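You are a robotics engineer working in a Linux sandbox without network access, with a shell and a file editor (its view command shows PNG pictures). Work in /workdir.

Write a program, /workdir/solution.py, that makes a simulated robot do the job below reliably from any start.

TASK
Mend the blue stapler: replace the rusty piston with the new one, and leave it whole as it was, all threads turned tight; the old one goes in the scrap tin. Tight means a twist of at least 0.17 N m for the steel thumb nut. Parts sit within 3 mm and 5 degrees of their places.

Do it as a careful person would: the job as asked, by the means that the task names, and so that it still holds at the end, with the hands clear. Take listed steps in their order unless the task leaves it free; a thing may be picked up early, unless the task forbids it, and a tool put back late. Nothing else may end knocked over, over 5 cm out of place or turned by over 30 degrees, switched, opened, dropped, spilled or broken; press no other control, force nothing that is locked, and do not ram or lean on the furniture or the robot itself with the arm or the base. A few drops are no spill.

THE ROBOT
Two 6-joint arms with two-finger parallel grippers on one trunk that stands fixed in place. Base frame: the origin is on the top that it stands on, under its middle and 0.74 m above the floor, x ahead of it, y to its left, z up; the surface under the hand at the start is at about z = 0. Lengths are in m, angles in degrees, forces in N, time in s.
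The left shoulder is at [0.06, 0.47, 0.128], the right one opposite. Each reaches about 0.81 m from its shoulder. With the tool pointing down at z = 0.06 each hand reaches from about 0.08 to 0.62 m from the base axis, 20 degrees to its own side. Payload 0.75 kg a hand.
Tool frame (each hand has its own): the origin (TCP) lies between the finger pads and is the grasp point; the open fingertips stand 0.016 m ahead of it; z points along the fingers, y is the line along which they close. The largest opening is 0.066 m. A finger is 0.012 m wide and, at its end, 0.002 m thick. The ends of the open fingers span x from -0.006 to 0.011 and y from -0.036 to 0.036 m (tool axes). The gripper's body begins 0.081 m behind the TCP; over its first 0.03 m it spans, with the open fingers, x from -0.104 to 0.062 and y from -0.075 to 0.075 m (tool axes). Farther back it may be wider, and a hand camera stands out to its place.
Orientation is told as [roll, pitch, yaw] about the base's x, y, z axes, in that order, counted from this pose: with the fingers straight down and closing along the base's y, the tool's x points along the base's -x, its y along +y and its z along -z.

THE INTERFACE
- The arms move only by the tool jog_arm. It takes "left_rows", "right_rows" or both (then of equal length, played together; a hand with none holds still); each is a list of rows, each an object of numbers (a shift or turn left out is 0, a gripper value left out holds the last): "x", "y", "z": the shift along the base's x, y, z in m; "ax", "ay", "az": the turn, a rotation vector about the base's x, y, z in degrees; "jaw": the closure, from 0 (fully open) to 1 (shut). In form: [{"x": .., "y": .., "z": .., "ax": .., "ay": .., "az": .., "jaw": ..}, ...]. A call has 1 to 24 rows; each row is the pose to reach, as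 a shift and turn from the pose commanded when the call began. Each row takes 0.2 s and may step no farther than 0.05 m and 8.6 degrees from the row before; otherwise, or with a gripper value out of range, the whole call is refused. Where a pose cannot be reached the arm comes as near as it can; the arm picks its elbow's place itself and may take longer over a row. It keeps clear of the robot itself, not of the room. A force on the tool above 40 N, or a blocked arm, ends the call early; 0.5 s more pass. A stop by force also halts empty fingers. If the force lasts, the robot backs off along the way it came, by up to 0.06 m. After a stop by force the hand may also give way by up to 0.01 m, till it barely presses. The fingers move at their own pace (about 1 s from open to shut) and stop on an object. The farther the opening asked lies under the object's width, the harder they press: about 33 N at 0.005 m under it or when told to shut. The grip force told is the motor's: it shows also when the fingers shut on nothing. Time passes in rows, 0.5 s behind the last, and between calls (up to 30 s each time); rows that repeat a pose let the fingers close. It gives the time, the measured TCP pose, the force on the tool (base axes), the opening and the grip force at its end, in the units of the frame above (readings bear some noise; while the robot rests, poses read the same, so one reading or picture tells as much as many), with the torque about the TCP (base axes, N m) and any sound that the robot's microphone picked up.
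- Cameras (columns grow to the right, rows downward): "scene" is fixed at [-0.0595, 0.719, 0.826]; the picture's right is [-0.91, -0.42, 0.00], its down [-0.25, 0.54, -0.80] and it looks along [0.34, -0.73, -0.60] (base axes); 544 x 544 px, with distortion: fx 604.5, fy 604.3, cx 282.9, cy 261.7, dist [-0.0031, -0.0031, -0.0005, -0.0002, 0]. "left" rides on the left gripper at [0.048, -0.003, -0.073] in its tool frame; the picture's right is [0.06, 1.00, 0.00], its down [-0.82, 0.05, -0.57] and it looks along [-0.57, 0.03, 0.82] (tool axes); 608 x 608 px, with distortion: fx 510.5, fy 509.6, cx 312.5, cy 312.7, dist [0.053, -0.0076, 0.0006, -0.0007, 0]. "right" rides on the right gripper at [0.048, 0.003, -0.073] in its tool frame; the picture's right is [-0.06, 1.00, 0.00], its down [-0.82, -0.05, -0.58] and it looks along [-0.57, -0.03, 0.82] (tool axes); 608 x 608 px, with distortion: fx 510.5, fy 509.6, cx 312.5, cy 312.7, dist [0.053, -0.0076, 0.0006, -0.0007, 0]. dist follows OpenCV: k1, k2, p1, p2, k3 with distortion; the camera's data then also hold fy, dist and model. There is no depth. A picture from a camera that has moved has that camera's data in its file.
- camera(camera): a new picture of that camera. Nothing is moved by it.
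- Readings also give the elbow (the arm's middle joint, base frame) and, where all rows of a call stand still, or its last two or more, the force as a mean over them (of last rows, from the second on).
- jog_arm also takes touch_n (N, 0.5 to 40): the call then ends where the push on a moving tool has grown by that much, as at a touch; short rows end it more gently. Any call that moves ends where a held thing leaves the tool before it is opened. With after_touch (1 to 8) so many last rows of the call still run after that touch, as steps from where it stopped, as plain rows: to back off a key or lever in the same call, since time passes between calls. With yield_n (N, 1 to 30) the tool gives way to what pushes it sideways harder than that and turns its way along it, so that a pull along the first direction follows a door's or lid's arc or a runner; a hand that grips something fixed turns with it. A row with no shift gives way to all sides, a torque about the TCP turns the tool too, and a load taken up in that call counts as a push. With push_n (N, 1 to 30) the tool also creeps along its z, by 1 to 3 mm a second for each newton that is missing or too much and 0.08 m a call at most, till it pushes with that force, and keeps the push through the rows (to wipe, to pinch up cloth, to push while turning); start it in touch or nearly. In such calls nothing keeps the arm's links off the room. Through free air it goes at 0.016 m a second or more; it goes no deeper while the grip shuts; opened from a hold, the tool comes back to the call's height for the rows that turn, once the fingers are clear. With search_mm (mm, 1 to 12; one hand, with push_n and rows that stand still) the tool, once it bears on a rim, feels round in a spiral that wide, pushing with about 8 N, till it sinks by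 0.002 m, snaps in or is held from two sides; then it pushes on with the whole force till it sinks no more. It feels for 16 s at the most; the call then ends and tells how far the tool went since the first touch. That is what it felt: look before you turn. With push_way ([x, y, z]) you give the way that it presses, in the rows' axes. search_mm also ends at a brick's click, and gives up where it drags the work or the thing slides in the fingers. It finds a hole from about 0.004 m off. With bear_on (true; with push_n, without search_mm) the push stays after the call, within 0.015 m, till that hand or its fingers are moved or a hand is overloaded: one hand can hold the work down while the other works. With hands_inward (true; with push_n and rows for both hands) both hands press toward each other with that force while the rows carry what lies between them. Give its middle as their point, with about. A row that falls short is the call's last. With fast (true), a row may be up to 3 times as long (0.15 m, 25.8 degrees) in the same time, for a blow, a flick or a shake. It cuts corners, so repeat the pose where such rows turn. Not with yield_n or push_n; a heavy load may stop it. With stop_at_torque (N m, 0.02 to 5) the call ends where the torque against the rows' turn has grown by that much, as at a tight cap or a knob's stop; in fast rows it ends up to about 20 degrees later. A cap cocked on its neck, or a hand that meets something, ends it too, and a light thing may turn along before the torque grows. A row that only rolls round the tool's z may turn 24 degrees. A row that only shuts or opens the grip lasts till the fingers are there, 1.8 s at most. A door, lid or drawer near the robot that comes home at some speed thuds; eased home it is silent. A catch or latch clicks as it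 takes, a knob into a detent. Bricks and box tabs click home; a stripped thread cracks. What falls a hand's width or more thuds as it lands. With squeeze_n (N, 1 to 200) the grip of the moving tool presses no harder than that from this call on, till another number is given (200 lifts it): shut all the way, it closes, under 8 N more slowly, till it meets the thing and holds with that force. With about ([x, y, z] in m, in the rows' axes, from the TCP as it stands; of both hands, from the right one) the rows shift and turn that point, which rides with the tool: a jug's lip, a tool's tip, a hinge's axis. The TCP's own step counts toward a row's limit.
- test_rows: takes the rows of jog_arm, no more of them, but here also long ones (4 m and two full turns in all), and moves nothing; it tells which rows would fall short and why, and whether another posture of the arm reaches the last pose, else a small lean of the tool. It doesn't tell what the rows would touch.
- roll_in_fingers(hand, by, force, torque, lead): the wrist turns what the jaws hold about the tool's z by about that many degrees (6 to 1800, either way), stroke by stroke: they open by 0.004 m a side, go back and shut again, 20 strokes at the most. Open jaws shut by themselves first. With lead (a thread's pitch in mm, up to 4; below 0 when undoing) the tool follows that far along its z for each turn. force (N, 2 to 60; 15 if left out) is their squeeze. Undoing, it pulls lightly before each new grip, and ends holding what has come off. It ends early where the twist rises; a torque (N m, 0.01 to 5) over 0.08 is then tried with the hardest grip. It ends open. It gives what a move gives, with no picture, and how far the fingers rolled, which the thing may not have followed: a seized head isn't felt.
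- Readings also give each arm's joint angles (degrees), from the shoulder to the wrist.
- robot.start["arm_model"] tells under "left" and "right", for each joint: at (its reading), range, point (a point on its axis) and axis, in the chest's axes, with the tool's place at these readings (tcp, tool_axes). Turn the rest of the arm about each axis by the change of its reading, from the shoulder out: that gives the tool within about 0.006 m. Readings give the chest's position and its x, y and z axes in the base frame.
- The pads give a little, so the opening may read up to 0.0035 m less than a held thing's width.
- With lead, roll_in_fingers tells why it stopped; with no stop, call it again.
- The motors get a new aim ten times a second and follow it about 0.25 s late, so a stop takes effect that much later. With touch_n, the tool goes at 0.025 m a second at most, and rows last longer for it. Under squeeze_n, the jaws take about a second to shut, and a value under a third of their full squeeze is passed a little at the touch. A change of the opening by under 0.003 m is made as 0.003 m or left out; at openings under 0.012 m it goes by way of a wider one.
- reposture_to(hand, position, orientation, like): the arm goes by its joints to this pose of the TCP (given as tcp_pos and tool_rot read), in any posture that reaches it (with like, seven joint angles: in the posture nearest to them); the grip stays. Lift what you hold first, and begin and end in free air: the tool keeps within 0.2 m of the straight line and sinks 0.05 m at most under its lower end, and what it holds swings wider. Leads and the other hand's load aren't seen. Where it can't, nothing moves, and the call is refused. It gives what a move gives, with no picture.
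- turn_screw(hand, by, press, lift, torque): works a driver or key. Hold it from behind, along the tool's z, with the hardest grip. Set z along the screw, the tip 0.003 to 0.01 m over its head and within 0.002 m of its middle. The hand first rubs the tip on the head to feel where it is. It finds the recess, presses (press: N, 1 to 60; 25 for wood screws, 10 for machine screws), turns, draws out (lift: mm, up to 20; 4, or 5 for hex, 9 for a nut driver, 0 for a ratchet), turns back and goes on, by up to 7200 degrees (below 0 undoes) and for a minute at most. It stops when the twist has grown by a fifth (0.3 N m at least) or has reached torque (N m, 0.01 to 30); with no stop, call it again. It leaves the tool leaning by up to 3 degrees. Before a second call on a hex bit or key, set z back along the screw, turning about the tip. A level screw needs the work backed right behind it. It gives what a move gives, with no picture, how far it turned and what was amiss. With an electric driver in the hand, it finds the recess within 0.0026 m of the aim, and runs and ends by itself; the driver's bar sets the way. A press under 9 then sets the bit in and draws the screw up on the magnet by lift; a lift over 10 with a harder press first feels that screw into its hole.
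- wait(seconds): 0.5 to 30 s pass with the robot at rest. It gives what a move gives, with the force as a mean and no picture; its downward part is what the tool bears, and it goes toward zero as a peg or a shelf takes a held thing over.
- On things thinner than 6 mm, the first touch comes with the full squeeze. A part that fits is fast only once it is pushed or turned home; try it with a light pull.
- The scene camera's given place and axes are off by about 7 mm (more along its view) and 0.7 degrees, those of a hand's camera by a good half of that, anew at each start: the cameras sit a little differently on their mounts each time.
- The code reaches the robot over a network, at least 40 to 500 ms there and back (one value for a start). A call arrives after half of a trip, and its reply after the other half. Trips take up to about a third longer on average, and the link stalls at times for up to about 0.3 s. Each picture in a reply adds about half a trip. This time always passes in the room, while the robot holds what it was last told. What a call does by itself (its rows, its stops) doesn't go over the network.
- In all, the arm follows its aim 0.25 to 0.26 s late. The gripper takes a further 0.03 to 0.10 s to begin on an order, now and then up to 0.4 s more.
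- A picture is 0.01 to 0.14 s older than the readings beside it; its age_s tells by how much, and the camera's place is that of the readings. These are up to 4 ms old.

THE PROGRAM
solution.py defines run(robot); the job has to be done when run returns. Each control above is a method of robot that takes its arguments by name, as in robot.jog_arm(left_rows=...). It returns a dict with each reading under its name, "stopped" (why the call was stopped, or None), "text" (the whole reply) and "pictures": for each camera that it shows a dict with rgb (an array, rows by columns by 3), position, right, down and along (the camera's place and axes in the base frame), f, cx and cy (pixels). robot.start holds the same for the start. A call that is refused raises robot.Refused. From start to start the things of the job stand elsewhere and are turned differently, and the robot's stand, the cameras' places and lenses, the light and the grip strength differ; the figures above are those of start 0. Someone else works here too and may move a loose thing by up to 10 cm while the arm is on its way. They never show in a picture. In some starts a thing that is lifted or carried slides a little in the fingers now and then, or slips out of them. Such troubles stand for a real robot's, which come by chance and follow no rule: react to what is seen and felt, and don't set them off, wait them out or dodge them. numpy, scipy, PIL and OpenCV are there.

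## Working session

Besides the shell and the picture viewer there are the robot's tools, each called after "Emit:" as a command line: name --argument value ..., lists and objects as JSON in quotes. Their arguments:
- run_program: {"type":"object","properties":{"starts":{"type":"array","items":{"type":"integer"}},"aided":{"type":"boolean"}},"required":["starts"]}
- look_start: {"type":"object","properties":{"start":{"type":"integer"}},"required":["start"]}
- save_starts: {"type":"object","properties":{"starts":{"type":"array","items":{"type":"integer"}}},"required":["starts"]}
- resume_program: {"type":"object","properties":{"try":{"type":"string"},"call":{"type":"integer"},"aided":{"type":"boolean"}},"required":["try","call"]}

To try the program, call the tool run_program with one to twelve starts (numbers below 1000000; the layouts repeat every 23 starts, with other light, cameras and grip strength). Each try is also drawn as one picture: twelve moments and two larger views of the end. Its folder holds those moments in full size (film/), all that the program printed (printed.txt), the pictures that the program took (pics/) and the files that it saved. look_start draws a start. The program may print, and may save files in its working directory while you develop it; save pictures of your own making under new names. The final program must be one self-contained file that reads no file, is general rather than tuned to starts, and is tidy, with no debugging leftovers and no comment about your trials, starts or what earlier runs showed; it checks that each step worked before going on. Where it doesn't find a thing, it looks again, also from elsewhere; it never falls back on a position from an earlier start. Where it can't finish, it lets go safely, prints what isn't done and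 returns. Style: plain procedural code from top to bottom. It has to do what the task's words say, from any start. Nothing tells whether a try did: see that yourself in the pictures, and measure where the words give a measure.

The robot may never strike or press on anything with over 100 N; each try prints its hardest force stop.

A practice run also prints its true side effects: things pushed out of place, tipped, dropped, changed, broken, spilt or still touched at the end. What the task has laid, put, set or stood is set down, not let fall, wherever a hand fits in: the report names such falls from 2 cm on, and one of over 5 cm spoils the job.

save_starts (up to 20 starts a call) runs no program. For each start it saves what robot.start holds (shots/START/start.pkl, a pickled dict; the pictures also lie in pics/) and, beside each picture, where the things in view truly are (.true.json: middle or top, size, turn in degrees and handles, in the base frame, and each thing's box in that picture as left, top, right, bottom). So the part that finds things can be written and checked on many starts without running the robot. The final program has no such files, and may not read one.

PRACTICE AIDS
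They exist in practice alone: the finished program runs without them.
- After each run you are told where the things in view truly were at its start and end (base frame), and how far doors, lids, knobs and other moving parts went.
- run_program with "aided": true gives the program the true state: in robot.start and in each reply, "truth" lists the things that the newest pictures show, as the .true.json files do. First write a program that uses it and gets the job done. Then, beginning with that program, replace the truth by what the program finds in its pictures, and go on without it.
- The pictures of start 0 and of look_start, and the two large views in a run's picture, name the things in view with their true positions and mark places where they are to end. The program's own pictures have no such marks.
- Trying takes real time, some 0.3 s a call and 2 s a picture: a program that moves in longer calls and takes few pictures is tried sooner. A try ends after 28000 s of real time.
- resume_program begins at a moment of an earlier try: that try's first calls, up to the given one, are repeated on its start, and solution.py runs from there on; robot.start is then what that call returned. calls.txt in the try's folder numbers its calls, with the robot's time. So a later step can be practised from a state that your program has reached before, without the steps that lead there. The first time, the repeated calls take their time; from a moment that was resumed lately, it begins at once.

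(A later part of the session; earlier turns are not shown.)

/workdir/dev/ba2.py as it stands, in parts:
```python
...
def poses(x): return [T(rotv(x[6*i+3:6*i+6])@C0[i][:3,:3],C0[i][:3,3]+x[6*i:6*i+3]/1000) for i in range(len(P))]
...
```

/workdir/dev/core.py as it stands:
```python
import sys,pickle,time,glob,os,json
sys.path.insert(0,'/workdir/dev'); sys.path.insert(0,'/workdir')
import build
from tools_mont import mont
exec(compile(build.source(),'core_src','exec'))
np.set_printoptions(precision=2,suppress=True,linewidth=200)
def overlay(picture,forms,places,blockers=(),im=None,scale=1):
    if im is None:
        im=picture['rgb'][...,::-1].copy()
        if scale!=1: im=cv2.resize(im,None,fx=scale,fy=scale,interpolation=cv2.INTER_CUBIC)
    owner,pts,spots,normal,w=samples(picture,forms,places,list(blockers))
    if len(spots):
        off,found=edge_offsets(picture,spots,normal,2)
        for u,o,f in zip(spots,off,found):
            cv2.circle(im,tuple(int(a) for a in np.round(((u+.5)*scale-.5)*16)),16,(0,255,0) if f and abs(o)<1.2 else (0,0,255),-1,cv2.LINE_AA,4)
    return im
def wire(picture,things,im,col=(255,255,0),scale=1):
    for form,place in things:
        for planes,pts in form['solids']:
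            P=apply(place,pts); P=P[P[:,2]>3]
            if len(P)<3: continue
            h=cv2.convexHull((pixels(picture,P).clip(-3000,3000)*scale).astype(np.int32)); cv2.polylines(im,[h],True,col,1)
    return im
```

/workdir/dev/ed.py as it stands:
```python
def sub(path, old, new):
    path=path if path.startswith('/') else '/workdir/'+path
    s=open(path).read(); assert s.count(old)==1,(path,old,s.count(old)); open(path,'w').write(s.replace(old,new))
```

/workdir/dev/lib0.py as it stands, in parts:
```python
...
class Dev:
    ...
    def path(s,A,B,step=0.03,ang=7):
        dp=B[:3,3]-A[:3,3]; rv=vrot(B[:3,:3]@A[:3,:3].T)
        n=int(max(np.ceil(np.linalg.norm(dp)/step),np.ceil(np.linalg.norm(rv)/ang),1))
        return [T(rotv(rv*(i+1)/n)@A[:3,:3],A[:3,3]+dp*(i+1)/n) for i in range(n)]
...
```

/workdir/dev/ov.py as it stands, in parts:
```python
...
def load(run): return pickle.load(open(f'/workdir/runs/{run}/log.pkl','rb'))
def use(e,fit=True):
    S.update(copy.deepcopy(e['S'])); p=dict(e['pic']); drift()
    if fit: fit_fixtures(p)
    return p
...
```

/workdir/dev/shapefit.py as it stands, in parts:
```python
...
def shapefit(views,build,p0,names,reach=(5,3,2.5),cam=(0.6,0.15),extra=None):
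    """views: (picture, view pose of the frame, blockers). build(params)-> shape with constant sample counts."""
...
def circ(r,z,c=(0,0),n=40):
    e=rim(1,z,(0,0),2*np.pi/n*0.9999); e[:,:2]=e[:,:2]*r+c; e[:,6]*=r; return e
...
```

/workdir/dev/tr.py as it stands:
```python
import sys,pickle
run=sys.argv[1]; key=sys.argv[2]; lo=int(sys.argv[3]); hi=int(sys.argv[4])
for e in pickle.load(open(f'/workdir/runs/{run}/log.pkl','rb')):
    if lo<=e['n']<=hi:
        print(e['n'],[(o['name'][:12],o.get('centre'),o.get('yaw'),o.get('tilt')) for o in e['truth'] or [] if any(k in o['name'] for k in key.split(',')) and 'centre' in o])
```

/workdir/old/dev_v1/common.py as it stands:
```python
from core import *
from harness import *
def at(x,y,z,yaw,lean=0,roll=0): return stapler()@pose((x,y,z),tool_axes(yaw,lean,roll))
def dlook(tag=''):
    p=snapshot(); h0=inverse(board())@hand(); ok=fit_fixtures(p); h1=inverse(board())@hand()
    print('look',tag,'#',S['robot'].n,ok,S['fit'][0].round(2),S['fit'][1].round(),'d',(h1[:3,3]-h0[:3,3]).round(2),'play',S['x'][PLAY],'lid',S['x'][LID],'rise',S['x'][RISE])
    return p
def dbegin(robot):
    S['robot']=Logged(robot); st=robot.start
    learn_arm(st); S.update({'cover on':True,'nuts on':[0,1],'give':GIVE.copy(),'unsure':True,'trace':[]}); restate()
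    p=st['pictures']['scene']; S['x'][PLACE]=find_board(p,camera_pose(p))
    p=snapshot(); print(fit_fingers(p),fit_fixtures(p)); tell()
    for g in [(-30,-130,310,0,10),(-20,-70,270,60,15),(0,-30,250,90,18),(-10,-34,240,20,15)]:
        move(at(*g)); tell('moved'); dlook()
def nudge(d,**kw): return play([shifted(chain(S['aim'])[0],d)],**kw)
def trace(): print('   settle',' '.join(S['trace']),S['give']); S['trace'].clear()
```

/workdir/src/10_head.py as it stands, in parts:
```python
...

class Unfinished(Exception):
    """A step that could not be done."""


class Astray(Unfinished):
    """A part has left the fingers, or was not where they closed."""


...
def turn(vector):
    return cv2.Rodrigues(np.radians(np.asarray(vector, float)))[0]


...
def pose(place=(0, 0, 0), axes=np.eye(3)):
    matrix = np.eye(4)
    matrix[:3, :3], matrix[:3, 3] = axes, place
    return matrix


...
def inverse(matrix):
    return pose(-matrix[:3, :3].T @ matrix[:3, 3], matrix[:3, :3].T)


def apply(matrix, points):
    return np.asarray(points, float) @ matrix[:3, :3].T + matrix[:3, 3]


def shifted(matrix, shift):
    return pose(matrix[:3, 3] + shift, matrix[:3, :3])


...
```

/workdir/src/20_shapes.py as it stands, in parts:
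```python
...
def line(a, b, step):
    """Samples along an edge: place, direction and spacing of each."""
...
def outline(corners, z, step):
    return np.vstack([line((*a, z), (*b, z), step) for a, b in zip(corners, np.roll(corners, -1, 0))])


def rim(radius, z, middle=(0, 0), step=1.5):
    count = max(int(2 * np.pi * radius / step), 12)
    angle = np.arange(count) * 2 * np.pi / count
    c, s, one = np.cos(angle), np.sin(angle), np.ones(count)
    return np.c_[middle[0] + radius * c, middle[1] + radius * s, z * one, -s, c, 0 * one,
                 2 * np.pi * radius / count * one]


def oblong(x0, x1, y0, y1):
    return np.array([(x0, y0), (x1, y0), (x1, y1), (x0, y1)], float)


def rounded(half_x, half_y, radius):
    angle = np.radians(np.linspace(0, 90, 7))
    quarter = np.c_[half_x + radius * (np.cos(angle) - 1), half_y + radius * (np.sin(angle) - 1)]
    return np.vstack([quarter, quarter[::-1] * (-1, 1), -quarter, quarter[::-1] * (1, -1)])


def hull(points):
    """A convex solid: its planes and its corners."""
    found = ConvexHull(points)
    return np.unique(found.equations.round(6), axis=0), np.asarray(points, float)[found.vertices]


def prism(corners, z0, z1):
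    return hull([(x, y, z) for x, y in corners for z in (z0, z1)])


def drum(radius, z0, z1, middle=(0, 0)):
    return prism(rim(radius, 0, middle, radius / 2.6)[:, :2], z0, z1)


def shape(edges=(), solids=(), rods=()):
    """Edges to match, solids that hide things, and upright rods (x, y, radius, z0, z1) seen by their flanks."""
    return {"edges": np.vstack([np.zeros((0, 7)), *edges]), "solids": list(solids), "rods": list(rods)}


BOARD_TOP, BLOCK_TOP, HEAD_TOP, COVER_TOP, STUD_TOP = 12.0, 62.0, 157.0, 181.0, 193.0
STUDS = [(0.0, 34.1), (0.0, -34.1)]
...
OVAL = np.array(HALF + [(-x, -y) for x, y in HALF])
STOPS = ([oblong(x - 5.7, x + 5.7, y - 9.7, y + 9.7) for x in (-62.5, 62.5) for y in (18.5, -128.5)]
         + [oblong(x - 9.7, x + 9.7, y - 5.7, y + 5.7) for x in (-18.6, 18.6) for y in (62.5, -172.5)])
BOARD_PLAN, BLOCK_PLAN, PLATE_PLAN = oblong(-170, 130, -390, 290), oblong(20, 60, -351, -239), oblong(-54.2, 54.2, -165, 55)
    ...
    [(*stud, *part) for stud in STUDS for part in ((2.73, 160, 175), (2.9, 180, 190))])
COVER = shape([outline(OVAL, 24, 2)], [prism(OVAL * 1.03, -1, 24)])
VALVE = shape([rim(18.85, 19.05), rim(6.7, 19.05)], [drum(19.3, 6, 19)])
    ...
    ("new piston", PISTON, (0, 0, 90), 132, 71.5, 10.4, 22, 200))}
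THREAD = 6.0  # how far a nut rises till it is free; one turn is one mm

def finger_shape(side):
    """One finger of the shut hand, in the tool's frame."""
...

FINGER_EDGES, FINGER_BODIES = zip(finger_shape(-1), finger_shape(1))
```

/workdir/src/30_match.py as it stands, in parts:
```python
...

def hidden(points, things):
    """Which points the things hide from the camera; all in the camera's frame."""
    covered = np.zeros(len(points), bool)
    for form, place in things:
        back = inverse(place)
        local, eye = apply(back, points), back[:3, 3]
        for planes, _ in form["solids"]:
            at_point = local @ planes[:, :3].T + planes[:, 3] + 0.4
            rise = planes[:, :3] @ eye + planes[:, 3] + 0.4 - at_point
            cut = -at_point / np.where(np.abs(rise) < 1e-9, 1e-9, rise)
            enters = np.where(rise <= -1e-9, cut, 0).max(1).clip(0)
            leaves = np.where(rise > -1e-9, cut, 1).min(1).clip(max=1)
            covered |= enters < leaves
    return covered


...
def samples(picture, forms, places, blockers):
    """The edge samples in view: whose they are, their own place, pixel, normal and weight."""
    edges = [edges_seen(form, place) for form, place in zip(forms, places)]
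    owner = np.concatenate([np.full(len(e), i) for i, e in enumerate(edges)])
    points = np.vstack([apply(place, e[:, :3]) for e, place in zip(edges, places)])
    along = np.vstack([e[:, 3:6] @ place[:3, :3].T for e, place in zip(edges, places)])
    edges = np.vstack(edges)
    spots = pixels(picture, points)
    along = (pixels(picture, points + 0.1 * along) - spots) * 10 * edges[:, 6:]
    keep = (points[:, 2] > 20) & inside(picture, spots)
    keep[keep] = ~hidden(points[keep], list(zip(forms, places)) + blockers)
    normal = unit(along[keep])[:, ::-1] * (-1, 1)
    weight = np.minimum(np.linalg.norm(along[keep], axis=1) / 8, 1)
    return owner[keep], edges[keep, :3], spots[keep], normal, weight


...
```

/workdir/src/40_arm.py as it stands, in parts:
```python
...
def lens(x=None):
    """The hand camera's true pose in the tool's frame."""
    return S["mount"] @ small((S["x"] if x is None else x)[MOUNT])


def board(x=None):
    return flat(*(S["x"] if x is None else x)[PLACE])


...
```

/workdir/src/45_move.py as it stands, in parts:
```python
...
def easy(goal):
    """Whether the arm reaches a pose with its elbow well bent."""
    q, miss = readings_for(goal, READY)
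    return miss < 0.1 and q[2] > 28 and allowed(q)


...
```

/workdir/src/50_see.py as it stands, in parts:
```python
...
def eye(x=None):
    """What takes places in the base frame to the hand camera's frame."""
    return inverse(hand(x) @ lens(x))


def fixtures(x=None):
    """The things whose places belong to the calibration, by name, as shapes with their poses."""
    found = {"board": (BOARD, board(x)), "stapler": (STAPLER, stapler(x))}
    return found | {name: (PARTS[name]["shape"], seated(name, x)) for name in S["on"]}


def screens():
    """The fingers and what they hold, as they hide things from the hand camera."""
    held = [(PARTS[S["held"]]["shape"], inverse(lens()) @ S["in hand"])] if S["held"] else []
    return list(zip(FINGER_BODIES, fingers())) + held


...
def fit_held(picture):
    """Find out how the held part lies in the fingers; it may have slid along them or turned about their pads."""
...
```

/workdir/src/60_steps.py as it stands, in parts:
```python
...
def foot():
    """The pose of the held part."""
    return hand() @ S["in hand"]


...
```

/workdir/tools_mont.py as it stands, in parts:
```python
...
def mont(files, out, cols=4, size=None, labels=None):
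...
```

View /workdir/tmp/a.png

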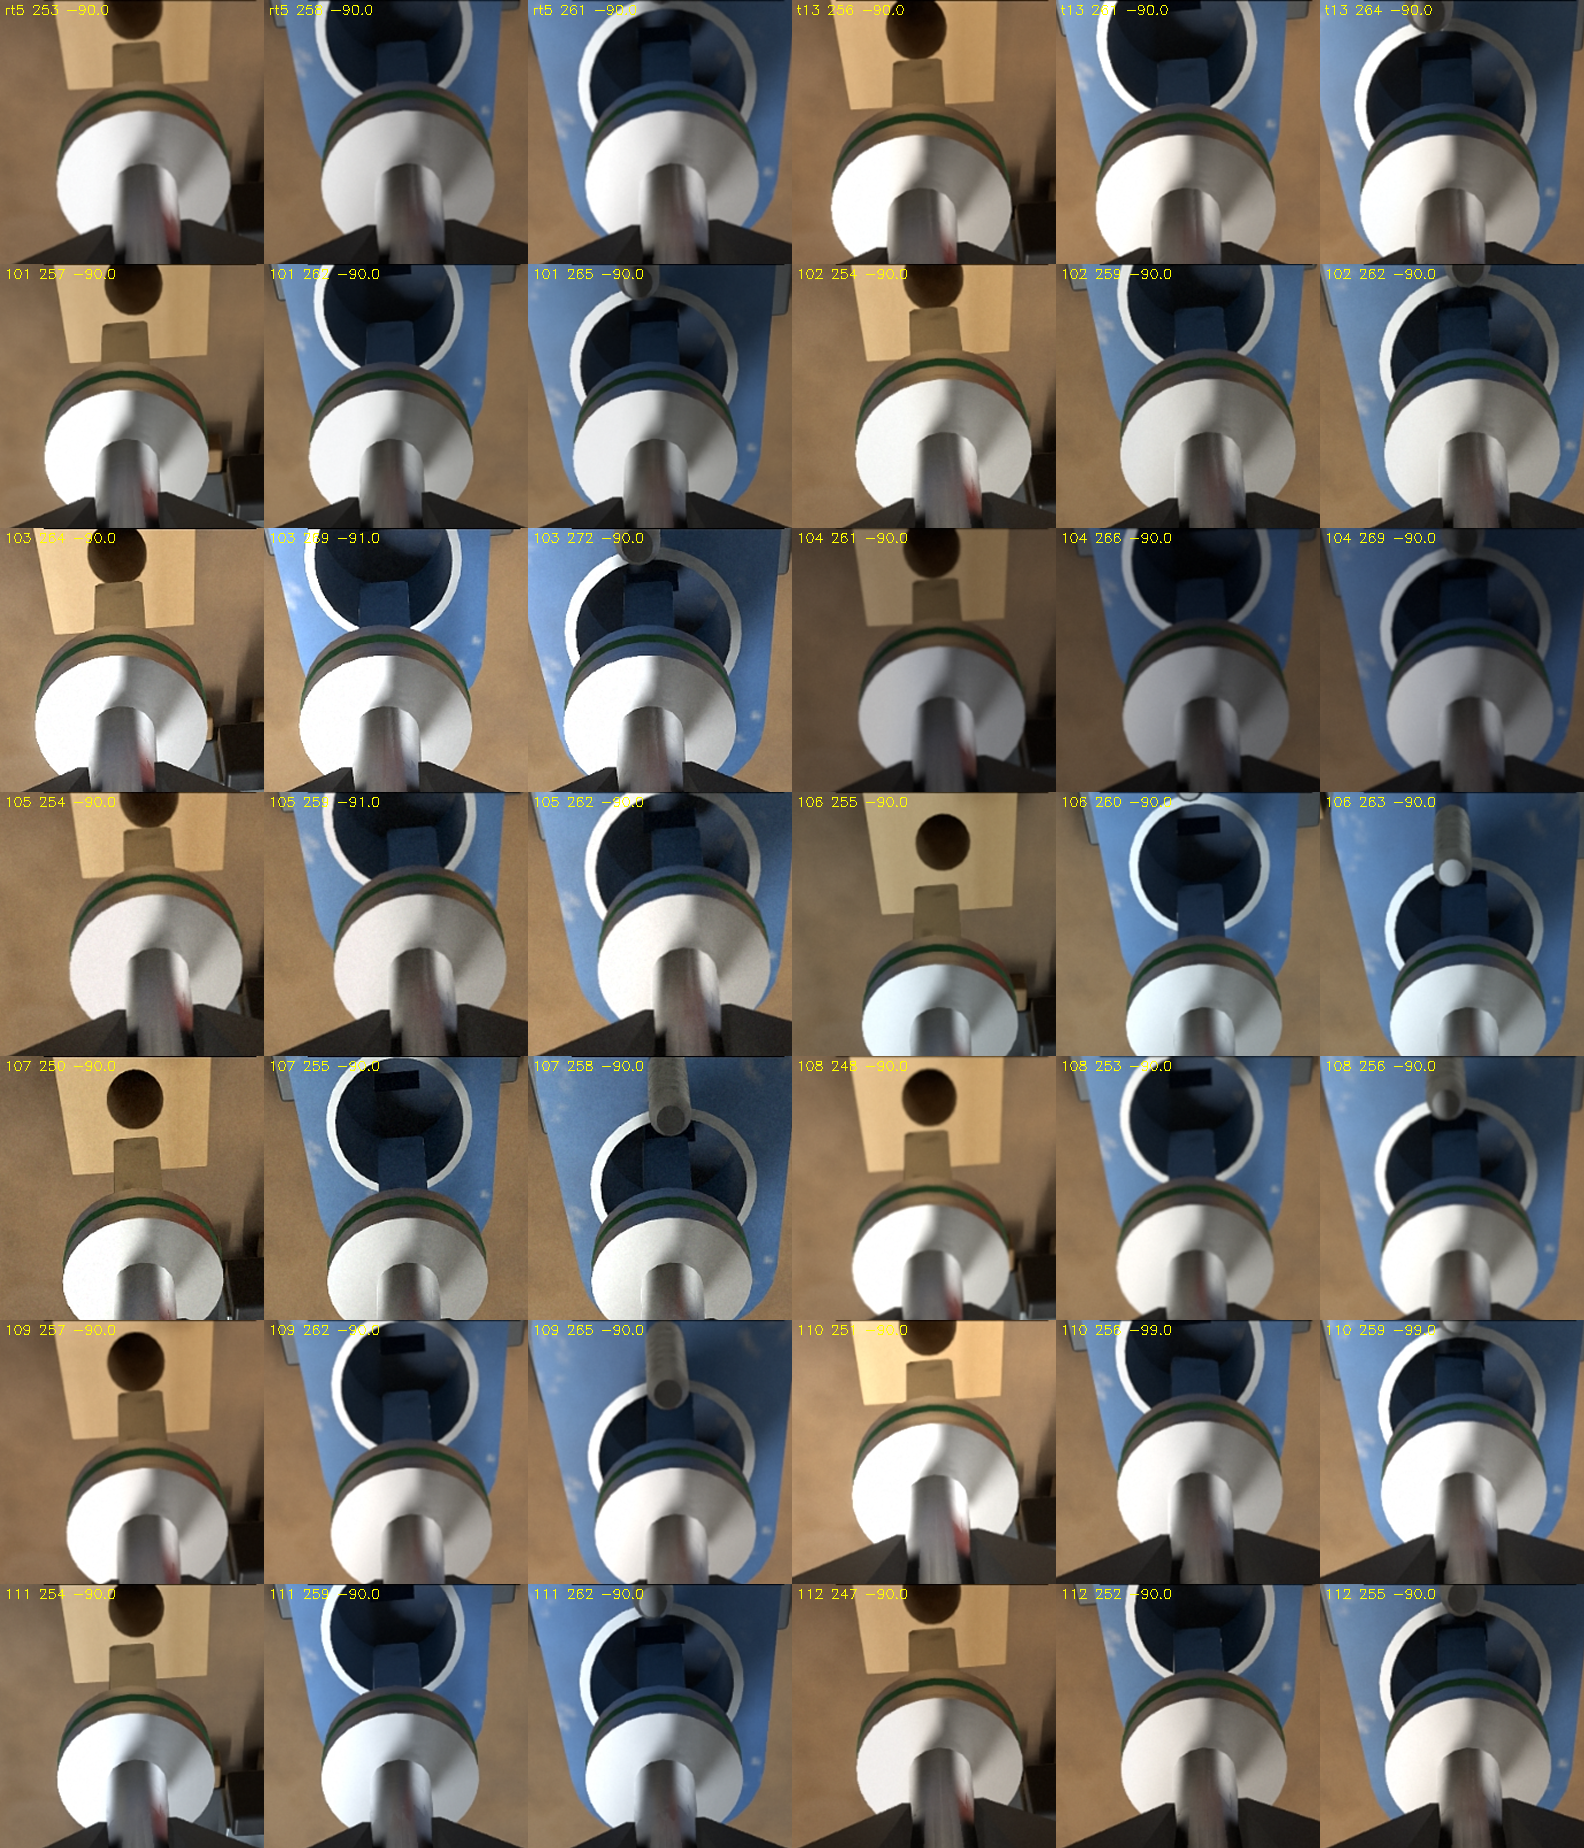

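```bash
cd /workdir; cat dev/shapefit.py; cat dev/ov.py; python3 dev/tr.py 026_start110 "new p" 250 285 | tail -8
```

```text
import sys; sys.path.insert(0,'/workdir/dev')
from ov import *
from scipy.optimize import least_squares
def shapefit(views,build,p0,names,reach=(5,3,2.5),cam=(0.6,0.15),extra=None):
    """views: (picture, view pose of the frame, blockers). build(params)-> shape with constant sample counts."""
    p=np.array(p0,float); n=len(p); d=np.zeros((len(views),6))
    for r in reach:
        data=[]
        for (pic,V,bl),dd in zip(views,d):
            W=V@small(dd); f=build(p); E=edges_seen(f,W); P=apply(W,E[:,:3]); spots=pixels(pic,P)
            al=(pixels(pic,P+0.1*E[:,3:6]@W[:3,:3].T)-spots)
            keep=(P[:,2]>20)&inside(pic,spots); keep&=~hidden(P,[(f,W)]+bl)
            normal=unit(al)[:,::-1]*(-1,1); off,found=edge_offsets(pic,spots,normal,r)
            keep&=found; data.append((keep,spots+off[:,None]*normal,normal))
        def res(v):
            f=build(v[:n]); out=[]
            for (pic,V,bl),dd,(keep,u,normal) in zip(views,v[n:].reshape(-1,6),data):
                W=V@small(dd); E=edges_seen(f,W)
                out.append(((pixels(pic,apply(W,E[:,:3]))-u)*normal).sum(1)[keep])
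                out.append(dd/np.repeat(cam,3)*1.5)
            out.append((v[:n]-p0)/3)
            return np.concatenate(out)
        s=least_squares(res,np.r_[p,d.ravel()],loss='soft_l1',f_scale=.5,diff_step=None,x_scale=1.0)
        p,d=s.x[:n],s.x[n:].reshape(-1,6)
    sd=np.sqrt(np.diag(np.linalg.inv(s.jac.T@s.jac)))[:n]
    print(' '.join(f'{a}={b:.2f}±{c:.2f}' for a,b,c in zip(names.split(),p,sd)),'rms',np.sqrt(np.median(s.fun**2)).round(2)); print(d)
    return p,[V@small(dd) for (_,V,_),dd in zip(views,d)]
def circ(r,z,c=(0,0),n=40):
    e=rim(1,z,(0,0),2*np.pi/n*0.9999); e[:,:2]=e[:,:2]*r+c; e[:,6]*=r; return e
def rrect(a,b,r,z,n=7):
    out=[]
    for sx,sy in ((1,1),(-1,1),(-1,-1),(1,-1)):
        t=np.linspace(0,np.pi/2,n); out.append(np.c_[sx*(a-r+r*np.cos(t)),sy*(b-r+r*np.sin(t)),z+0*t,-sx*np.sin(t),sy*np.cos(t),0*t,4+0*t])
    for sx in (1,-1):
        t=np.linspace(-1,1,12)*(b-r-2); out.append(np.c_[sx*a+0*t,t,z+0*t,0*t,1+0*t,0*t,4+0*t])
    return np.vstack(out)
import sys; sys.path.insert(0,'/workdir/dev')
from common import *
def load(run): return pickle.load(open(f'/workdir/runs/{run}/log.pkl','rb'))
def use(e,fit=True):
    S.update(copy.deepcopy(e['S'])); p=dict(e['pic']); drift()
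    if fit: fit_fixtures(p)
    return p
def draw(p,place,edges,im,scale,col=(0,0,255)):
    u=pixels(p,apply(place,edges[:,:3]))
    for a in u: cv2.circle(im,tuple(int(b) for b in np.round(((a+.5)*scale-.5)*16)),12,col,-1,cv2.LINE_AA,4)
def big(p,scale=2,gamma=1.0): 
    im=cv2.resize(p['rgb'][...,::-1].copy(),None,fx=scale,fy=scale,interpolation=cv2.INTER_CUBIC)
    return np.uint8(255*(im/255.)**gamma)
def tpose(e,name,i=0):
    o=[o for o in e['truth'] if name in o['name'] and 'centre' in o][i]; return o
251 [('new piston', [0.36, -0.289, 0.126], -90.0, 0)]
256 [('new piston', [0.319, -0.032, 0.206], -99.0, 1)]
259 [('new piston', [0.32, -0.032, 0.178], -99.0, 1)]
269 [('new piston', [0.32, -0.03, 0.132], -100.0, 0)]
274 [('new piston', [0.32, -0.03, 0.132], -100.0, 0)]
277 [('new piston', [0.32, -0.03, 0.132], -100.0, 0)]
282 [('new piston', [0.32, -0.03, 0.132], -100.0, 0)]
```

```bash
cd /workdir; cat > dev/t_blade2.py <<'E'
from shapefit import *
B=pickle.load(open('/workdir/tmp/blades.pkl','rb'))
def seg(a,b,n):
    a,b=np.array(a,float),np.array(b,float); t=(np.arange(n)[:,None]+.5)/n; L=np.linalg.norm(b-a)
    return np.c_[a+t*(b-a),np.tile((b-a)/L,(n,1)),np.full(n,L/n)]
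def build(p):
    a,b,r1,z1,z2,z3,r2=p
    return shape([seg((-a,-b,0),(-a,-b,25),12),seg((a,-b,0),(a,-b,25),12),seg((-a+1.2,-b,0),(a-1.2,-b,0),8),circ(15.55,53.2),circ(r1,z1),circ(r2,z2),circ(r2,z3)],
      [drum(15.2, 42.5, 53), drum(5.9, 53, 83.5)],[(0, 0, 5.93, 56, 82)])
views=[]
for e in B[0::3]+B[1::3]:
    if e['run'].endswith('110') and e['n']>251: continue
    p=use(e); fit_held(p); views.append((p,inverse(lens())@S['in hand'],screens()[:2]))
p,W=shapefit(views[:16],build,[5.5,1.5,15.5,42,46,49,15.6],'a b r1 z1 z2 z3 r2',reach=(4,3,2),cam=(0.3,0.4))
ims=[overlay(v[0],[build(p)],[w],v[2],scale=3)[0:690,570:1260] for v,w in list(zip(views,W))[::3]]
mont(ims,'/workdir/tmp/a.png',3,600)
E
cd dev; python3 t_blade2.py | grep -v '^#\|^    T' | head -3
```

```text
Traceback (most recent call last):
  File "/workdir/dev/t_blade2.py", line 13, in <module>
    p=use(e); fit_held(p); views.append((p,inverse(lens())@S['in hand'],screens()[:2]))
  File "/workdir/dev/ov.py", line 6, in use
    if fit: fit_fixtures(p)
            ~~~~~~~~~~~~^^^
  File "/workdir/dev/common.py", line 18, in g
    if after: after(r,a,k,n0)
              ~~~~~^^^^^^^^^^
  File "/workdir/dev/common.py", line 31, in a_fix
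    say('fit',' '.join('%s:%.2f/%d'%(n[:5].replace(' ',''),s,m) for n,s,m in zip(fixtures(),sh,am) if m>0),'OK' if S['seen'] else 'FAILED','play',S['x'][PLAY].round(1),'proud',' '.join('%.1f'%proud(n) for n in S['on']))
    ~~~^^^^^^^^^^^^^^^^^^^^^^^^^^^^^^^^^^^^^^^^^^^^^^^^^^^^^^^^^^^^^^^^^^^^^^^^^^^^^^^^^^^^^^^^^^^^^^^^^^^^^^^^^^^^^^^^^^^^^^^^^^^^^^^^^^^^^^^^^^^^^^^^^^^^^^^^^^^^^^^^^^^^^^^^^^^^^^^^^^^^^^^^^^^^^^^^^^^^^^^^^^^^^^^^^^^^
  File "/workdir/dev/common.py", line 7, in say
    def say(*a): print('#%d t%.0f'%(S['robot'].n,clock()),' '*DEPTH[0],*a)
                                    ~^^^^^^^^^
KeyError: 'robot'
```

View /workdir/tmp/a.png

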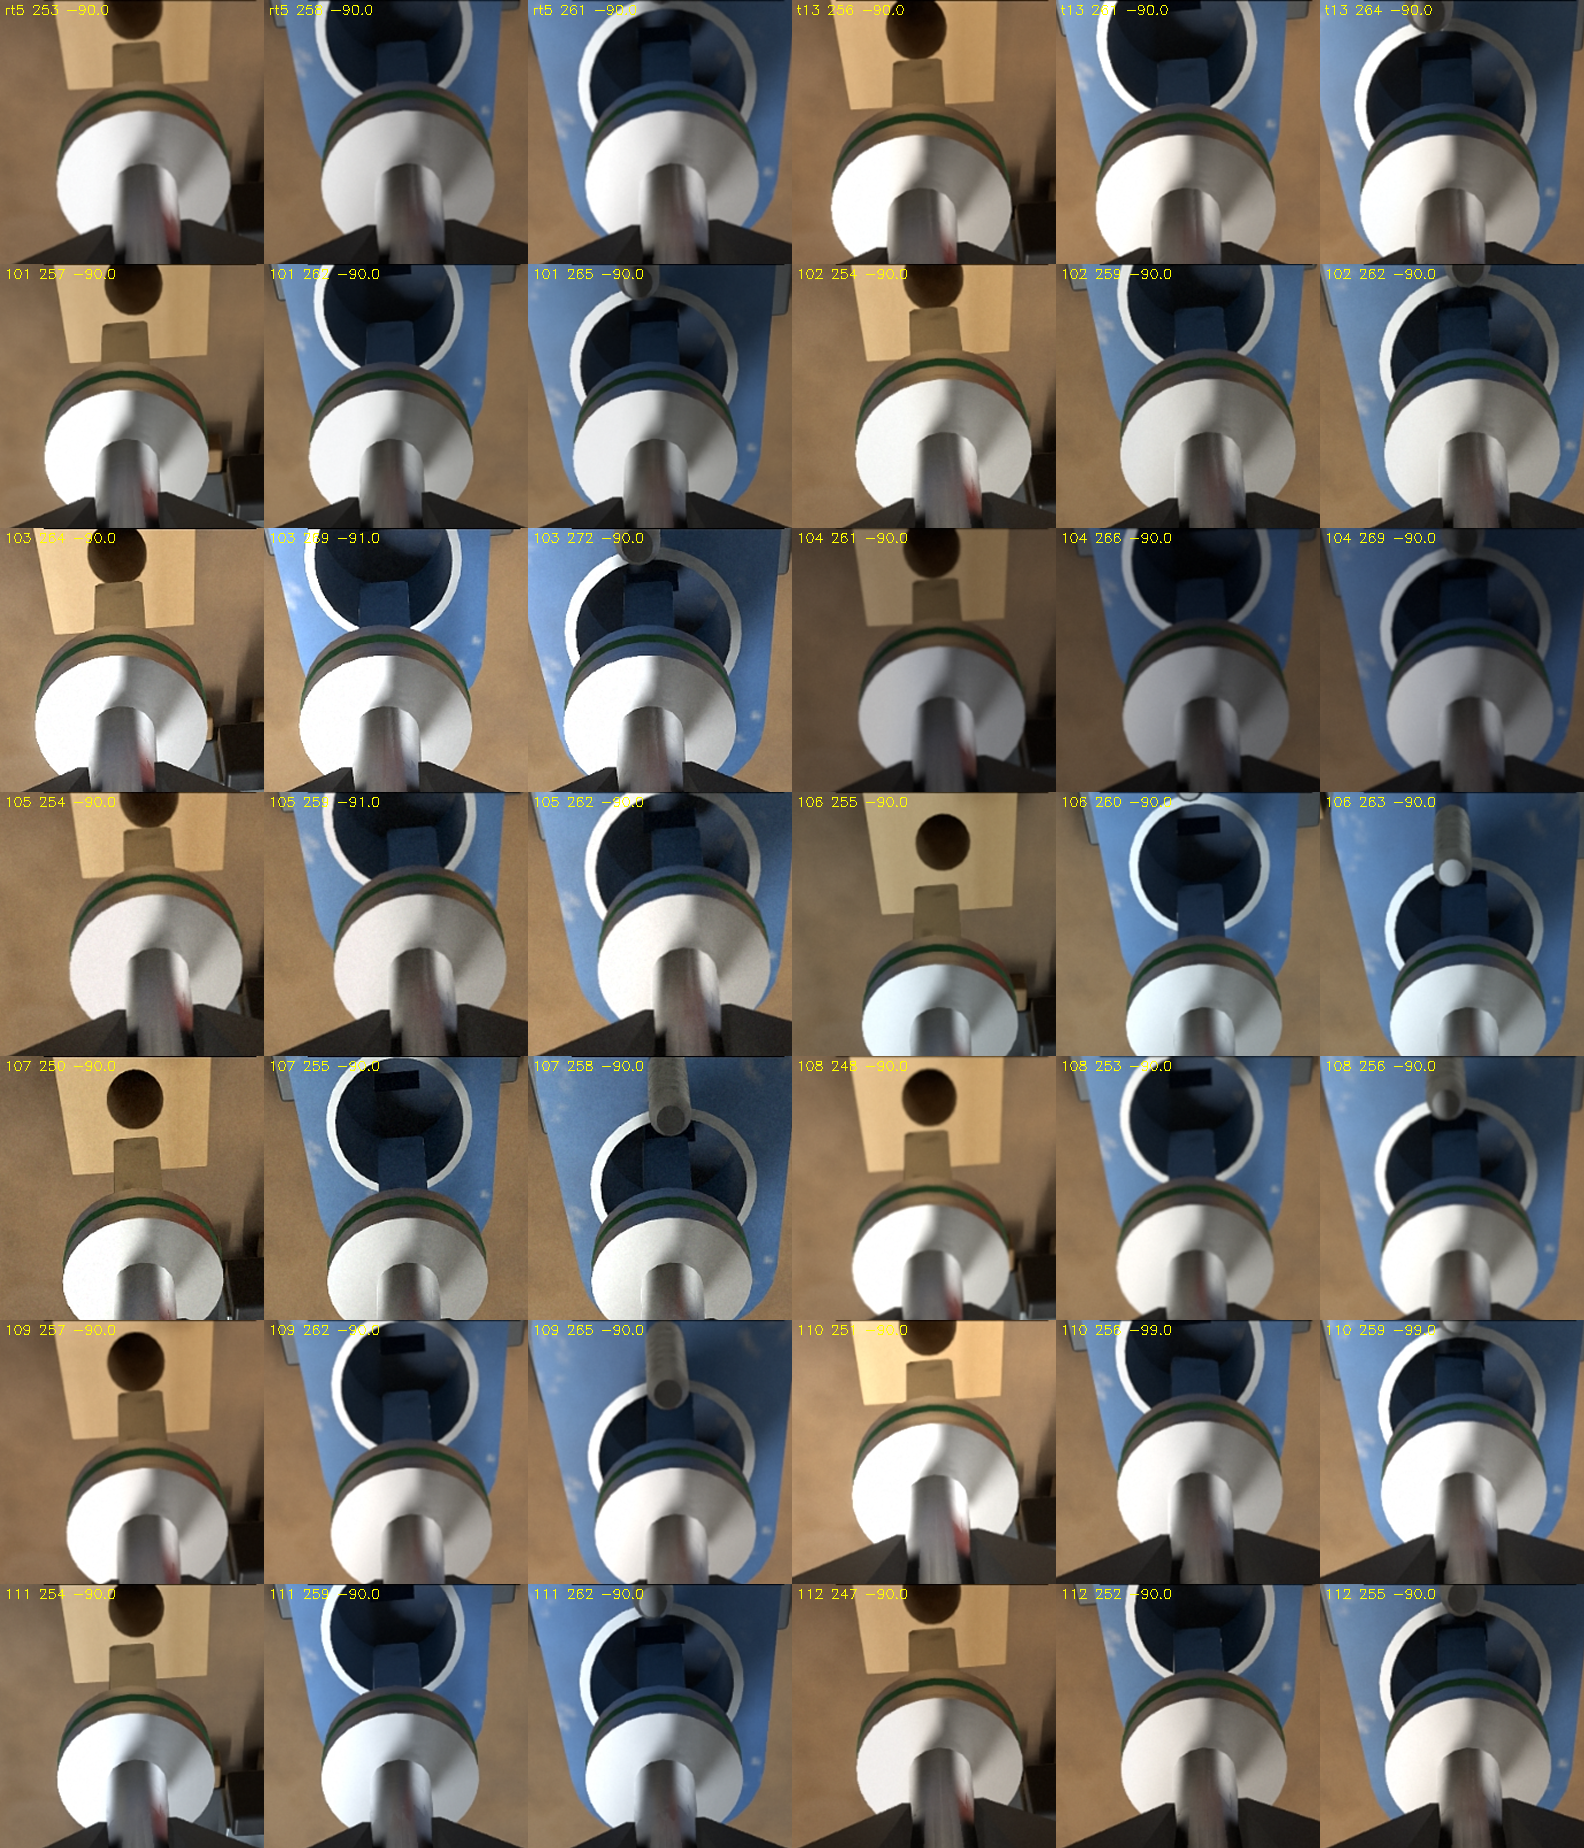

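```bash
cd /workdir; sed -i 's/^from common import \*/from core import *\nimport copy/' dev/ov.py; cd dev; rm ../tmp/a.png; python3 t_blade2.py | head -3
```

```text
a=5.49±0.02 b=0.88±0.05 r1=15.45±0.03 z1=44.14±0.08 z2=47.69±0.06 z3=49.95±0.06 r2=15.81±0.02 rms 0.19
[[ 0.08  0.01  0.    0.01 -0.09  0.  ]
 [ 0.06 -0.01 -0.05 -0.03 -0.06  0.01]
```

```bash
cd /workdir; mkdir -p old/v3 && cp -r src dev/*.py old/v3/; python3 - <<'E'
import sys; sys.path.insert(0,'dev')
from ed import sub
sub('src/10_head.py','''class Unfinished(Exception):
    """A step that could not be done."""


class Astray(Unfinished):
    """A part has left the fingers, or was not where they closed."""
''','''class Mishap(Exception):
    """Something that keeps a step from going on."""
''')
s=open('src/20_shapes.py').read()
a=s.index('COVER = shape('); b=s.index('THREAD =')
s=s[:a]+'''GROUND = shape(solids=[prism(oblong(-600, 600, -700, 700), -20, 0), prism(BOARD_PLAN, 0, BOARD_TOP),
                       prism(PLATE_PLAN, BOARD_TOP, 20.7), prism(oblong(150, 600, -700, 700), 0, 260)]
               + [prism(stop, BOARD_TOP, 23.8) for stop in STOPS])  # with a wall where the leaflet stands
TRUNK = shape(solids=[drum(55, 0, 700)])

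# The loose things have their origin in the middle of their foot.
COVER = shape([outline(OVAL, 24, 2), outline(OVAL, 0, 2)], [prism(OVAL, 0, 24)])
VALVE = turned((16, 0, 7), (18.85, 7, 19.05), bore=6.7)
NUT = turned((7, 0, 4), (11.9, 4, 14.1), bore=3.25)
PISTON = turned((15.5, 44.1, 53.2), (5.9, 53.2, 84))
BLADE = shape([outline(oblong(-5.5, 5.5, -1, 1), 0, 1)]
              + [line((x, y, 0), (x, y, 42), 1.5) for x in (-5.5, 5.5) for y in (-1, 1)],
              [prism(oblong(-5.5, 5.5, -1, 1), 0, 44)])
TIN = shape([outline(rounded(49.5, 69.5, 7), 25, 4)],
            [prism(oblong(-50, 50, -70, 70), 0, 4)] + [prism(oblong(x - 2, x + 2, -70, 70), 0, 24) for x in (-48, 48)]
            + [prism(oblong(-50, 50, y - 2, y + 2), 0, 24) for y in (-68, 68)])

# For each loose thing: its shape, and the pitches at which it comes to rest.
NUTS, PISTONS = ("near nut", "far nut"), ("old piston", "new piston")
LOOSE = ({name: (NUT, (0, 90, 180)) for name in NUTS} | {name: (PISTON, (108, 72)) for name in PISTONS}
         | {"cover": (COVER, (0, 90, 180)), "valve": (VALVE, (0, 90, 180)), "tin": (TIN, (0,))})

# For each part: where its foot sits, the height of its foot when it first meets what guides it there,
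# how far over its foot the fingertips take it, and its width there, with the opening and squeeze for it.
PARTS = {name: dict(zip(("seat", "entry", "tips", "width", "opening", "squeeze"), row)) for name, *row in (
    ("near nut", (*STUDS[1], COVER_TOP), STUD_TOP, 4.5, 24.3, 34, 20),
    ("far nut", (*STUDS[0], COVER_TOP), STUD_TOP, 4.5, 24.3, 34, 20),
    ("cover", (0, 0, HEAD_TOP), STUD_TOP, 8, 51.5, 66, 25),
    ("valve", (0, 0, 150), 174, 9.5, 37.2, 50, 20),
    ("old piston", (0, 0, 90), 132, 70, 10.4, 24, 200),
    ("new piston", (0, 0, 90), 132, 71.5, 10.4, 22, 200))}
'''+s[b:]
s=s.replace('''BOARD_TOP, BLOCK_TOP,''','''def turned(*drums, bore=None):
    """A round part, made of drums (radius, z0, z1) one above the other."""
    rims = [rim(radius, z) for radius, *ends in drums for z in ends]
    holes = [rim(bore, z) for z in (drums[0][1], drums[-1][2])] if bore else []
    return shape(rims + holes, [drum(*part) for part in drums], [(0, 0, *part) for part in drums])


BOARD_TOP, BLOCK_TOP,''',1)
open('src/20_shapes.py','w').write(s)
E
grep -n 'Unfinished\|Astray\|\["shape"\]' src/*.py | cut -c1-150
```

```text
src/45_move.py:22:        raise Astray(f"the {name} slipped out of the fingers")
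src/45_move.py:88:        raise Unfinished("a place is out of reach")
src/45_move.py:99:        raise Unfinished("the arm was stopped on its way")
src/45_move.py:161:    raise Unfinished("a place is out of reach")
src/50_see.py:61:    return found | {name: (PARTS[name]["shape"], seated(name, x)) for name in S["on"]}
src/50_see.py:66:    held = [(PARTS[S["held"]]["shape"], inverse(lens()) @ S["in hand"])] if S["held"] else []
src/50_see.py:97:        numbers, _, share, _ = match(picture, [PARTS[S["held"]]["shape"]], places_at, np.zeros(6), spread, screens()[:2])
src/50_see.py:106:    form, view = TIN if name == "tin" else PARTS[name]["shape"], eye() @ board() @ place
src/60_steps.py:24:        raise Unfinished("the stapler was not found")
src/60_steps.py:40:    raise Unfinished(f"the seat of the {name} is out of reach")
src/60_steps.py:49:        raise Astray(f"the fingers missed the {name}")
src/60_steps.py:56:        raise Astray(f"the {name} is not where it was")
src/60_steps.py:121:        raise Unfinished("the tin is not where it was")
src/60_steps.py:175:        raise Unfinished(f"the {name} would not go in")
src/60_steps.py:220:        raise Unfinished(f"the {name} would not come off")
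src/60_steps.py:267:            raise Unfinished(f"the {name} would not come off")
```

```bash
cd /workdir; python3 - <<'E'
import sys; sys.path.insert(0,'dev')
from ed import sub
s=open('src/20_shapes.py').read()
a=s.index('# The loose things have'); b=s.index('# For each part: where')
s=s[:a]+'''# The loose things have their origin in the middle of their foot. An upright one is matched by its upper edges.
COVER = shape([outline(OVAL, 24, 2), outline(OVAL, 0, 2)], [prism(OVAL, 0, 24)])
VALVE = turned((16, 0, 7), (18.85, 7, 19.05), bore=6.7)
NUT = turned((7, 0, 4), (11.9, 4, 14.1), bore=3.25)
PISTON = turned((15.5, 44.1, 53.2), (5.9, 53.2, 84))
BLADE = shape([outline(oblong(-5.5, 5.5, -1, 1), 0, 1)]
              + [line((x, y, 0), (x, y, 42), 1.5) for x in (-5.5, 5.5) for y in (-1, 1)],
              [prism(oblong(-5.5, 5.5, -1, 1), 0, 44)])
TIN = shape([outline(rounded(49.5, 69.5, 7), 25, 4)],
            [prism(oblong(-50, 50, -70, 70), 0, 4)] + [prism(oblong(x - 2, x + 2, -70, 70), 0, 24) for x in (-48, 48)]
            + [prism(oblong(-50, 50, y - 2, y + 2), 0, 24) for y in (-68, 68)])
UPRIGHT_COVER = shape([outline(OVAL, 24, 2)], [prism(OVAL * 1.03, 0, 24)])
UPRIGHT_VALVE = shape([rim(18.85, 19.05), rim(6.7, 19.05)], [drum(19.3, 6, 19)])
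UPRIGHT_NUT = shape([rim(11.9, 14.1), rim(3.25, 14.1)], [drum(12.3, 4, 14)])
UPRIGHT_PISTON = shape([rim(15.55, 53.2), rim(5, 84.1, step=1)], [drum(15.5, 44, 53), drum(5.9, 53, 83.5)],
                       [(0, 0, 5.93, 56, 82)])

# For each loose thing: its two shapes, the height of its middle, and the pitches at which it comes to rest.
NUTS, PISTONS = ("near nut", "far nut"), ("old piston", "new piston")
LOOSE = {name: dict(zip(("upright", "whole", "middle", "rests"), row)) for names, *row in (
    (NUTS, UPRIGHT_NUT, NUT, 9, (0, 90, 180)),
    (["cover"], UPRIGHT_COVER, COVER, 12, (0, 90, 180)),
    (["valve"], UPRIGHT_VALVE, VALVE, 13, (0, 90, 180)),
    (PISTONS, UPRIGHT_PISTON, PISTON, 72, (72, 108)),
    (["tin"], TIN, TIN, 12, (0,))) for name in names}

'''+s[b:]
s+='''# Points all over a finger of the shut hand, and over the gripper's rail, bracket, camera and wrist.
FINGER_POINTS = np.vstack([
    block((-2 - 0.36 * k, 8.5 + 0.19 * k), (0, 2.5 + 0.45 * k), (16.5 - k, 16.5 - k), 4 + k / 8)
    for k in (0, 4, 8, 12, 17, 22, 28, 35, 43, 52, 62, 72, 82)])
BODY_POINTS = np.vstack([block(*ranges, 14) for ranges in (
    ((-35, 45), (-75, 75), (-111, -70)), ((-104, -35), (-28, 28), (-140, -95)),
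    ((34, 62), (-18, 18), (-111, -60)), ((-35, 35), (-35, 35), (-240, -111)))])


'''
s=s.replace('FINGER_EDGES, FINGER_BODIES = zip(finger_shape(-1), finger_shape(1))\n\n\n','FINGER_EDGES, FINGER_BODIES = zip(finger_shape(-1), finger_shape(1))\n\n')
s=s.replace('''def hull(points):''','''def block(xs, ys, zs, step):
    """Points that fill a box."""
    rows = [np.linspace(low, high, int(np.ceil((high - low) / step)) + 1) for low, high in (xs, ys, zs)]
    return np.stack(np.meshgrid(*rows), -1).reshape(-1, 3)


def hull(points):''')
open('src/20_shapes.py','w').write(s)

sub('src/30_match.py','''def hidden(points, things):
    """Which points the things hide from the camera; all in the camera's frame."""
    covered = np.zeros(len(points), bool)
''','''def last_cover(points, things):
    """The share of the way from each point to the origin at which the last thing is left; 0 where there is none."""
    covered = np.zeros(len(points))
''')
sub('src/30_match.py','''            covered |= enters < leaves
''','''            covered = np.maximum(covered, leaves * (enters < leaves))
''')
sub('src/30_match.py','''    keep[keep] = ~hidden(points[keep], list(zip(forms, places)) + blockers)''','''    keep[keep] = last_cover(points[keep], list(zip(forms, places)) + blockers) == 0''')
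E
cat >> dev/core.py <<'E'
def hidden(points,things): return last_cover(points,things)>0
E
cat > src/55_room.py <<'E'
# ---------------------------------------------------------------- room for the hand

def surroundings(but=None):
    """All that stands about, as shapes with their poses."""
    lying = [(LOOSE[name]["whole"], board() @ place) for name, place in S["lying"].items() if name != but]
    return list(fixtures().values()) + lying + [(GROUND, board()), (TRUNK, np.eye(4))]


def floor(spots, but=None):
    """The height of what lies uppermost at spots on the board."""
    above = inverse(board() @ pose((0, 0, 1e5)))
    points = np.c_[spots[:, :2], np.full(len(spots), -1e5 - 10)]
    return (1e5 + 10) * last_cover(points, [(form, above @ place) for form, place in surroundings(but)]) - 9.6


def gap(points, things):
    """How far the points keep from the things."""
    return min((apply(inverse(place), points) @ planes[:, :3].T + planes[:, 3]).max(1).min()
               for form, place in things for planes, _ in form["solids"])


def roomy(tool, opening):
    """Whether the open hand can come down to a pose and rise from it."""
    finger, things = FINGER_POINTS + (0, opening / 2, 0), surroundings()
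    return easy(tool) and all(
        gap(apply(shifted(tool, shift), BODY_POINTS), things) > 5
        and gap(apply(shifted(tool, shift), np.vstack([finger, finger * (1, -1, 1)])), things) > 0.8
        for shift in (0 * UP, -HOVER * tool[:3, 2], 25 * UP, 60 * UP, 110 * UP))


def corners_of(name, place):
    forms = [LOOSE[name]["whole"]] + [BLADE] * (name in PISTONS)
    return apply(place, np.vstack([corners for form in forms for _, corners in form["solids"]]))


def resting(name, spot, yaw, pitch):
    """The pose of a thing that rests on a spot."""
    place = pose(axes=turn((0, 0, yaw)) @ turn((pitch, 0, 0)))
    corners = corners_of(name, place)
    return shifted(place, spot - np.r_[(corners.min(0) + corners.max(0))[:2] / 2, corners[:, 2].min()])


E
sed -n 1,12p src/50_see.py | head -3
```

```text
# ---------------------------------------------------------------- seeing

def plan_view(picture, camera, z, xs, ys):
```

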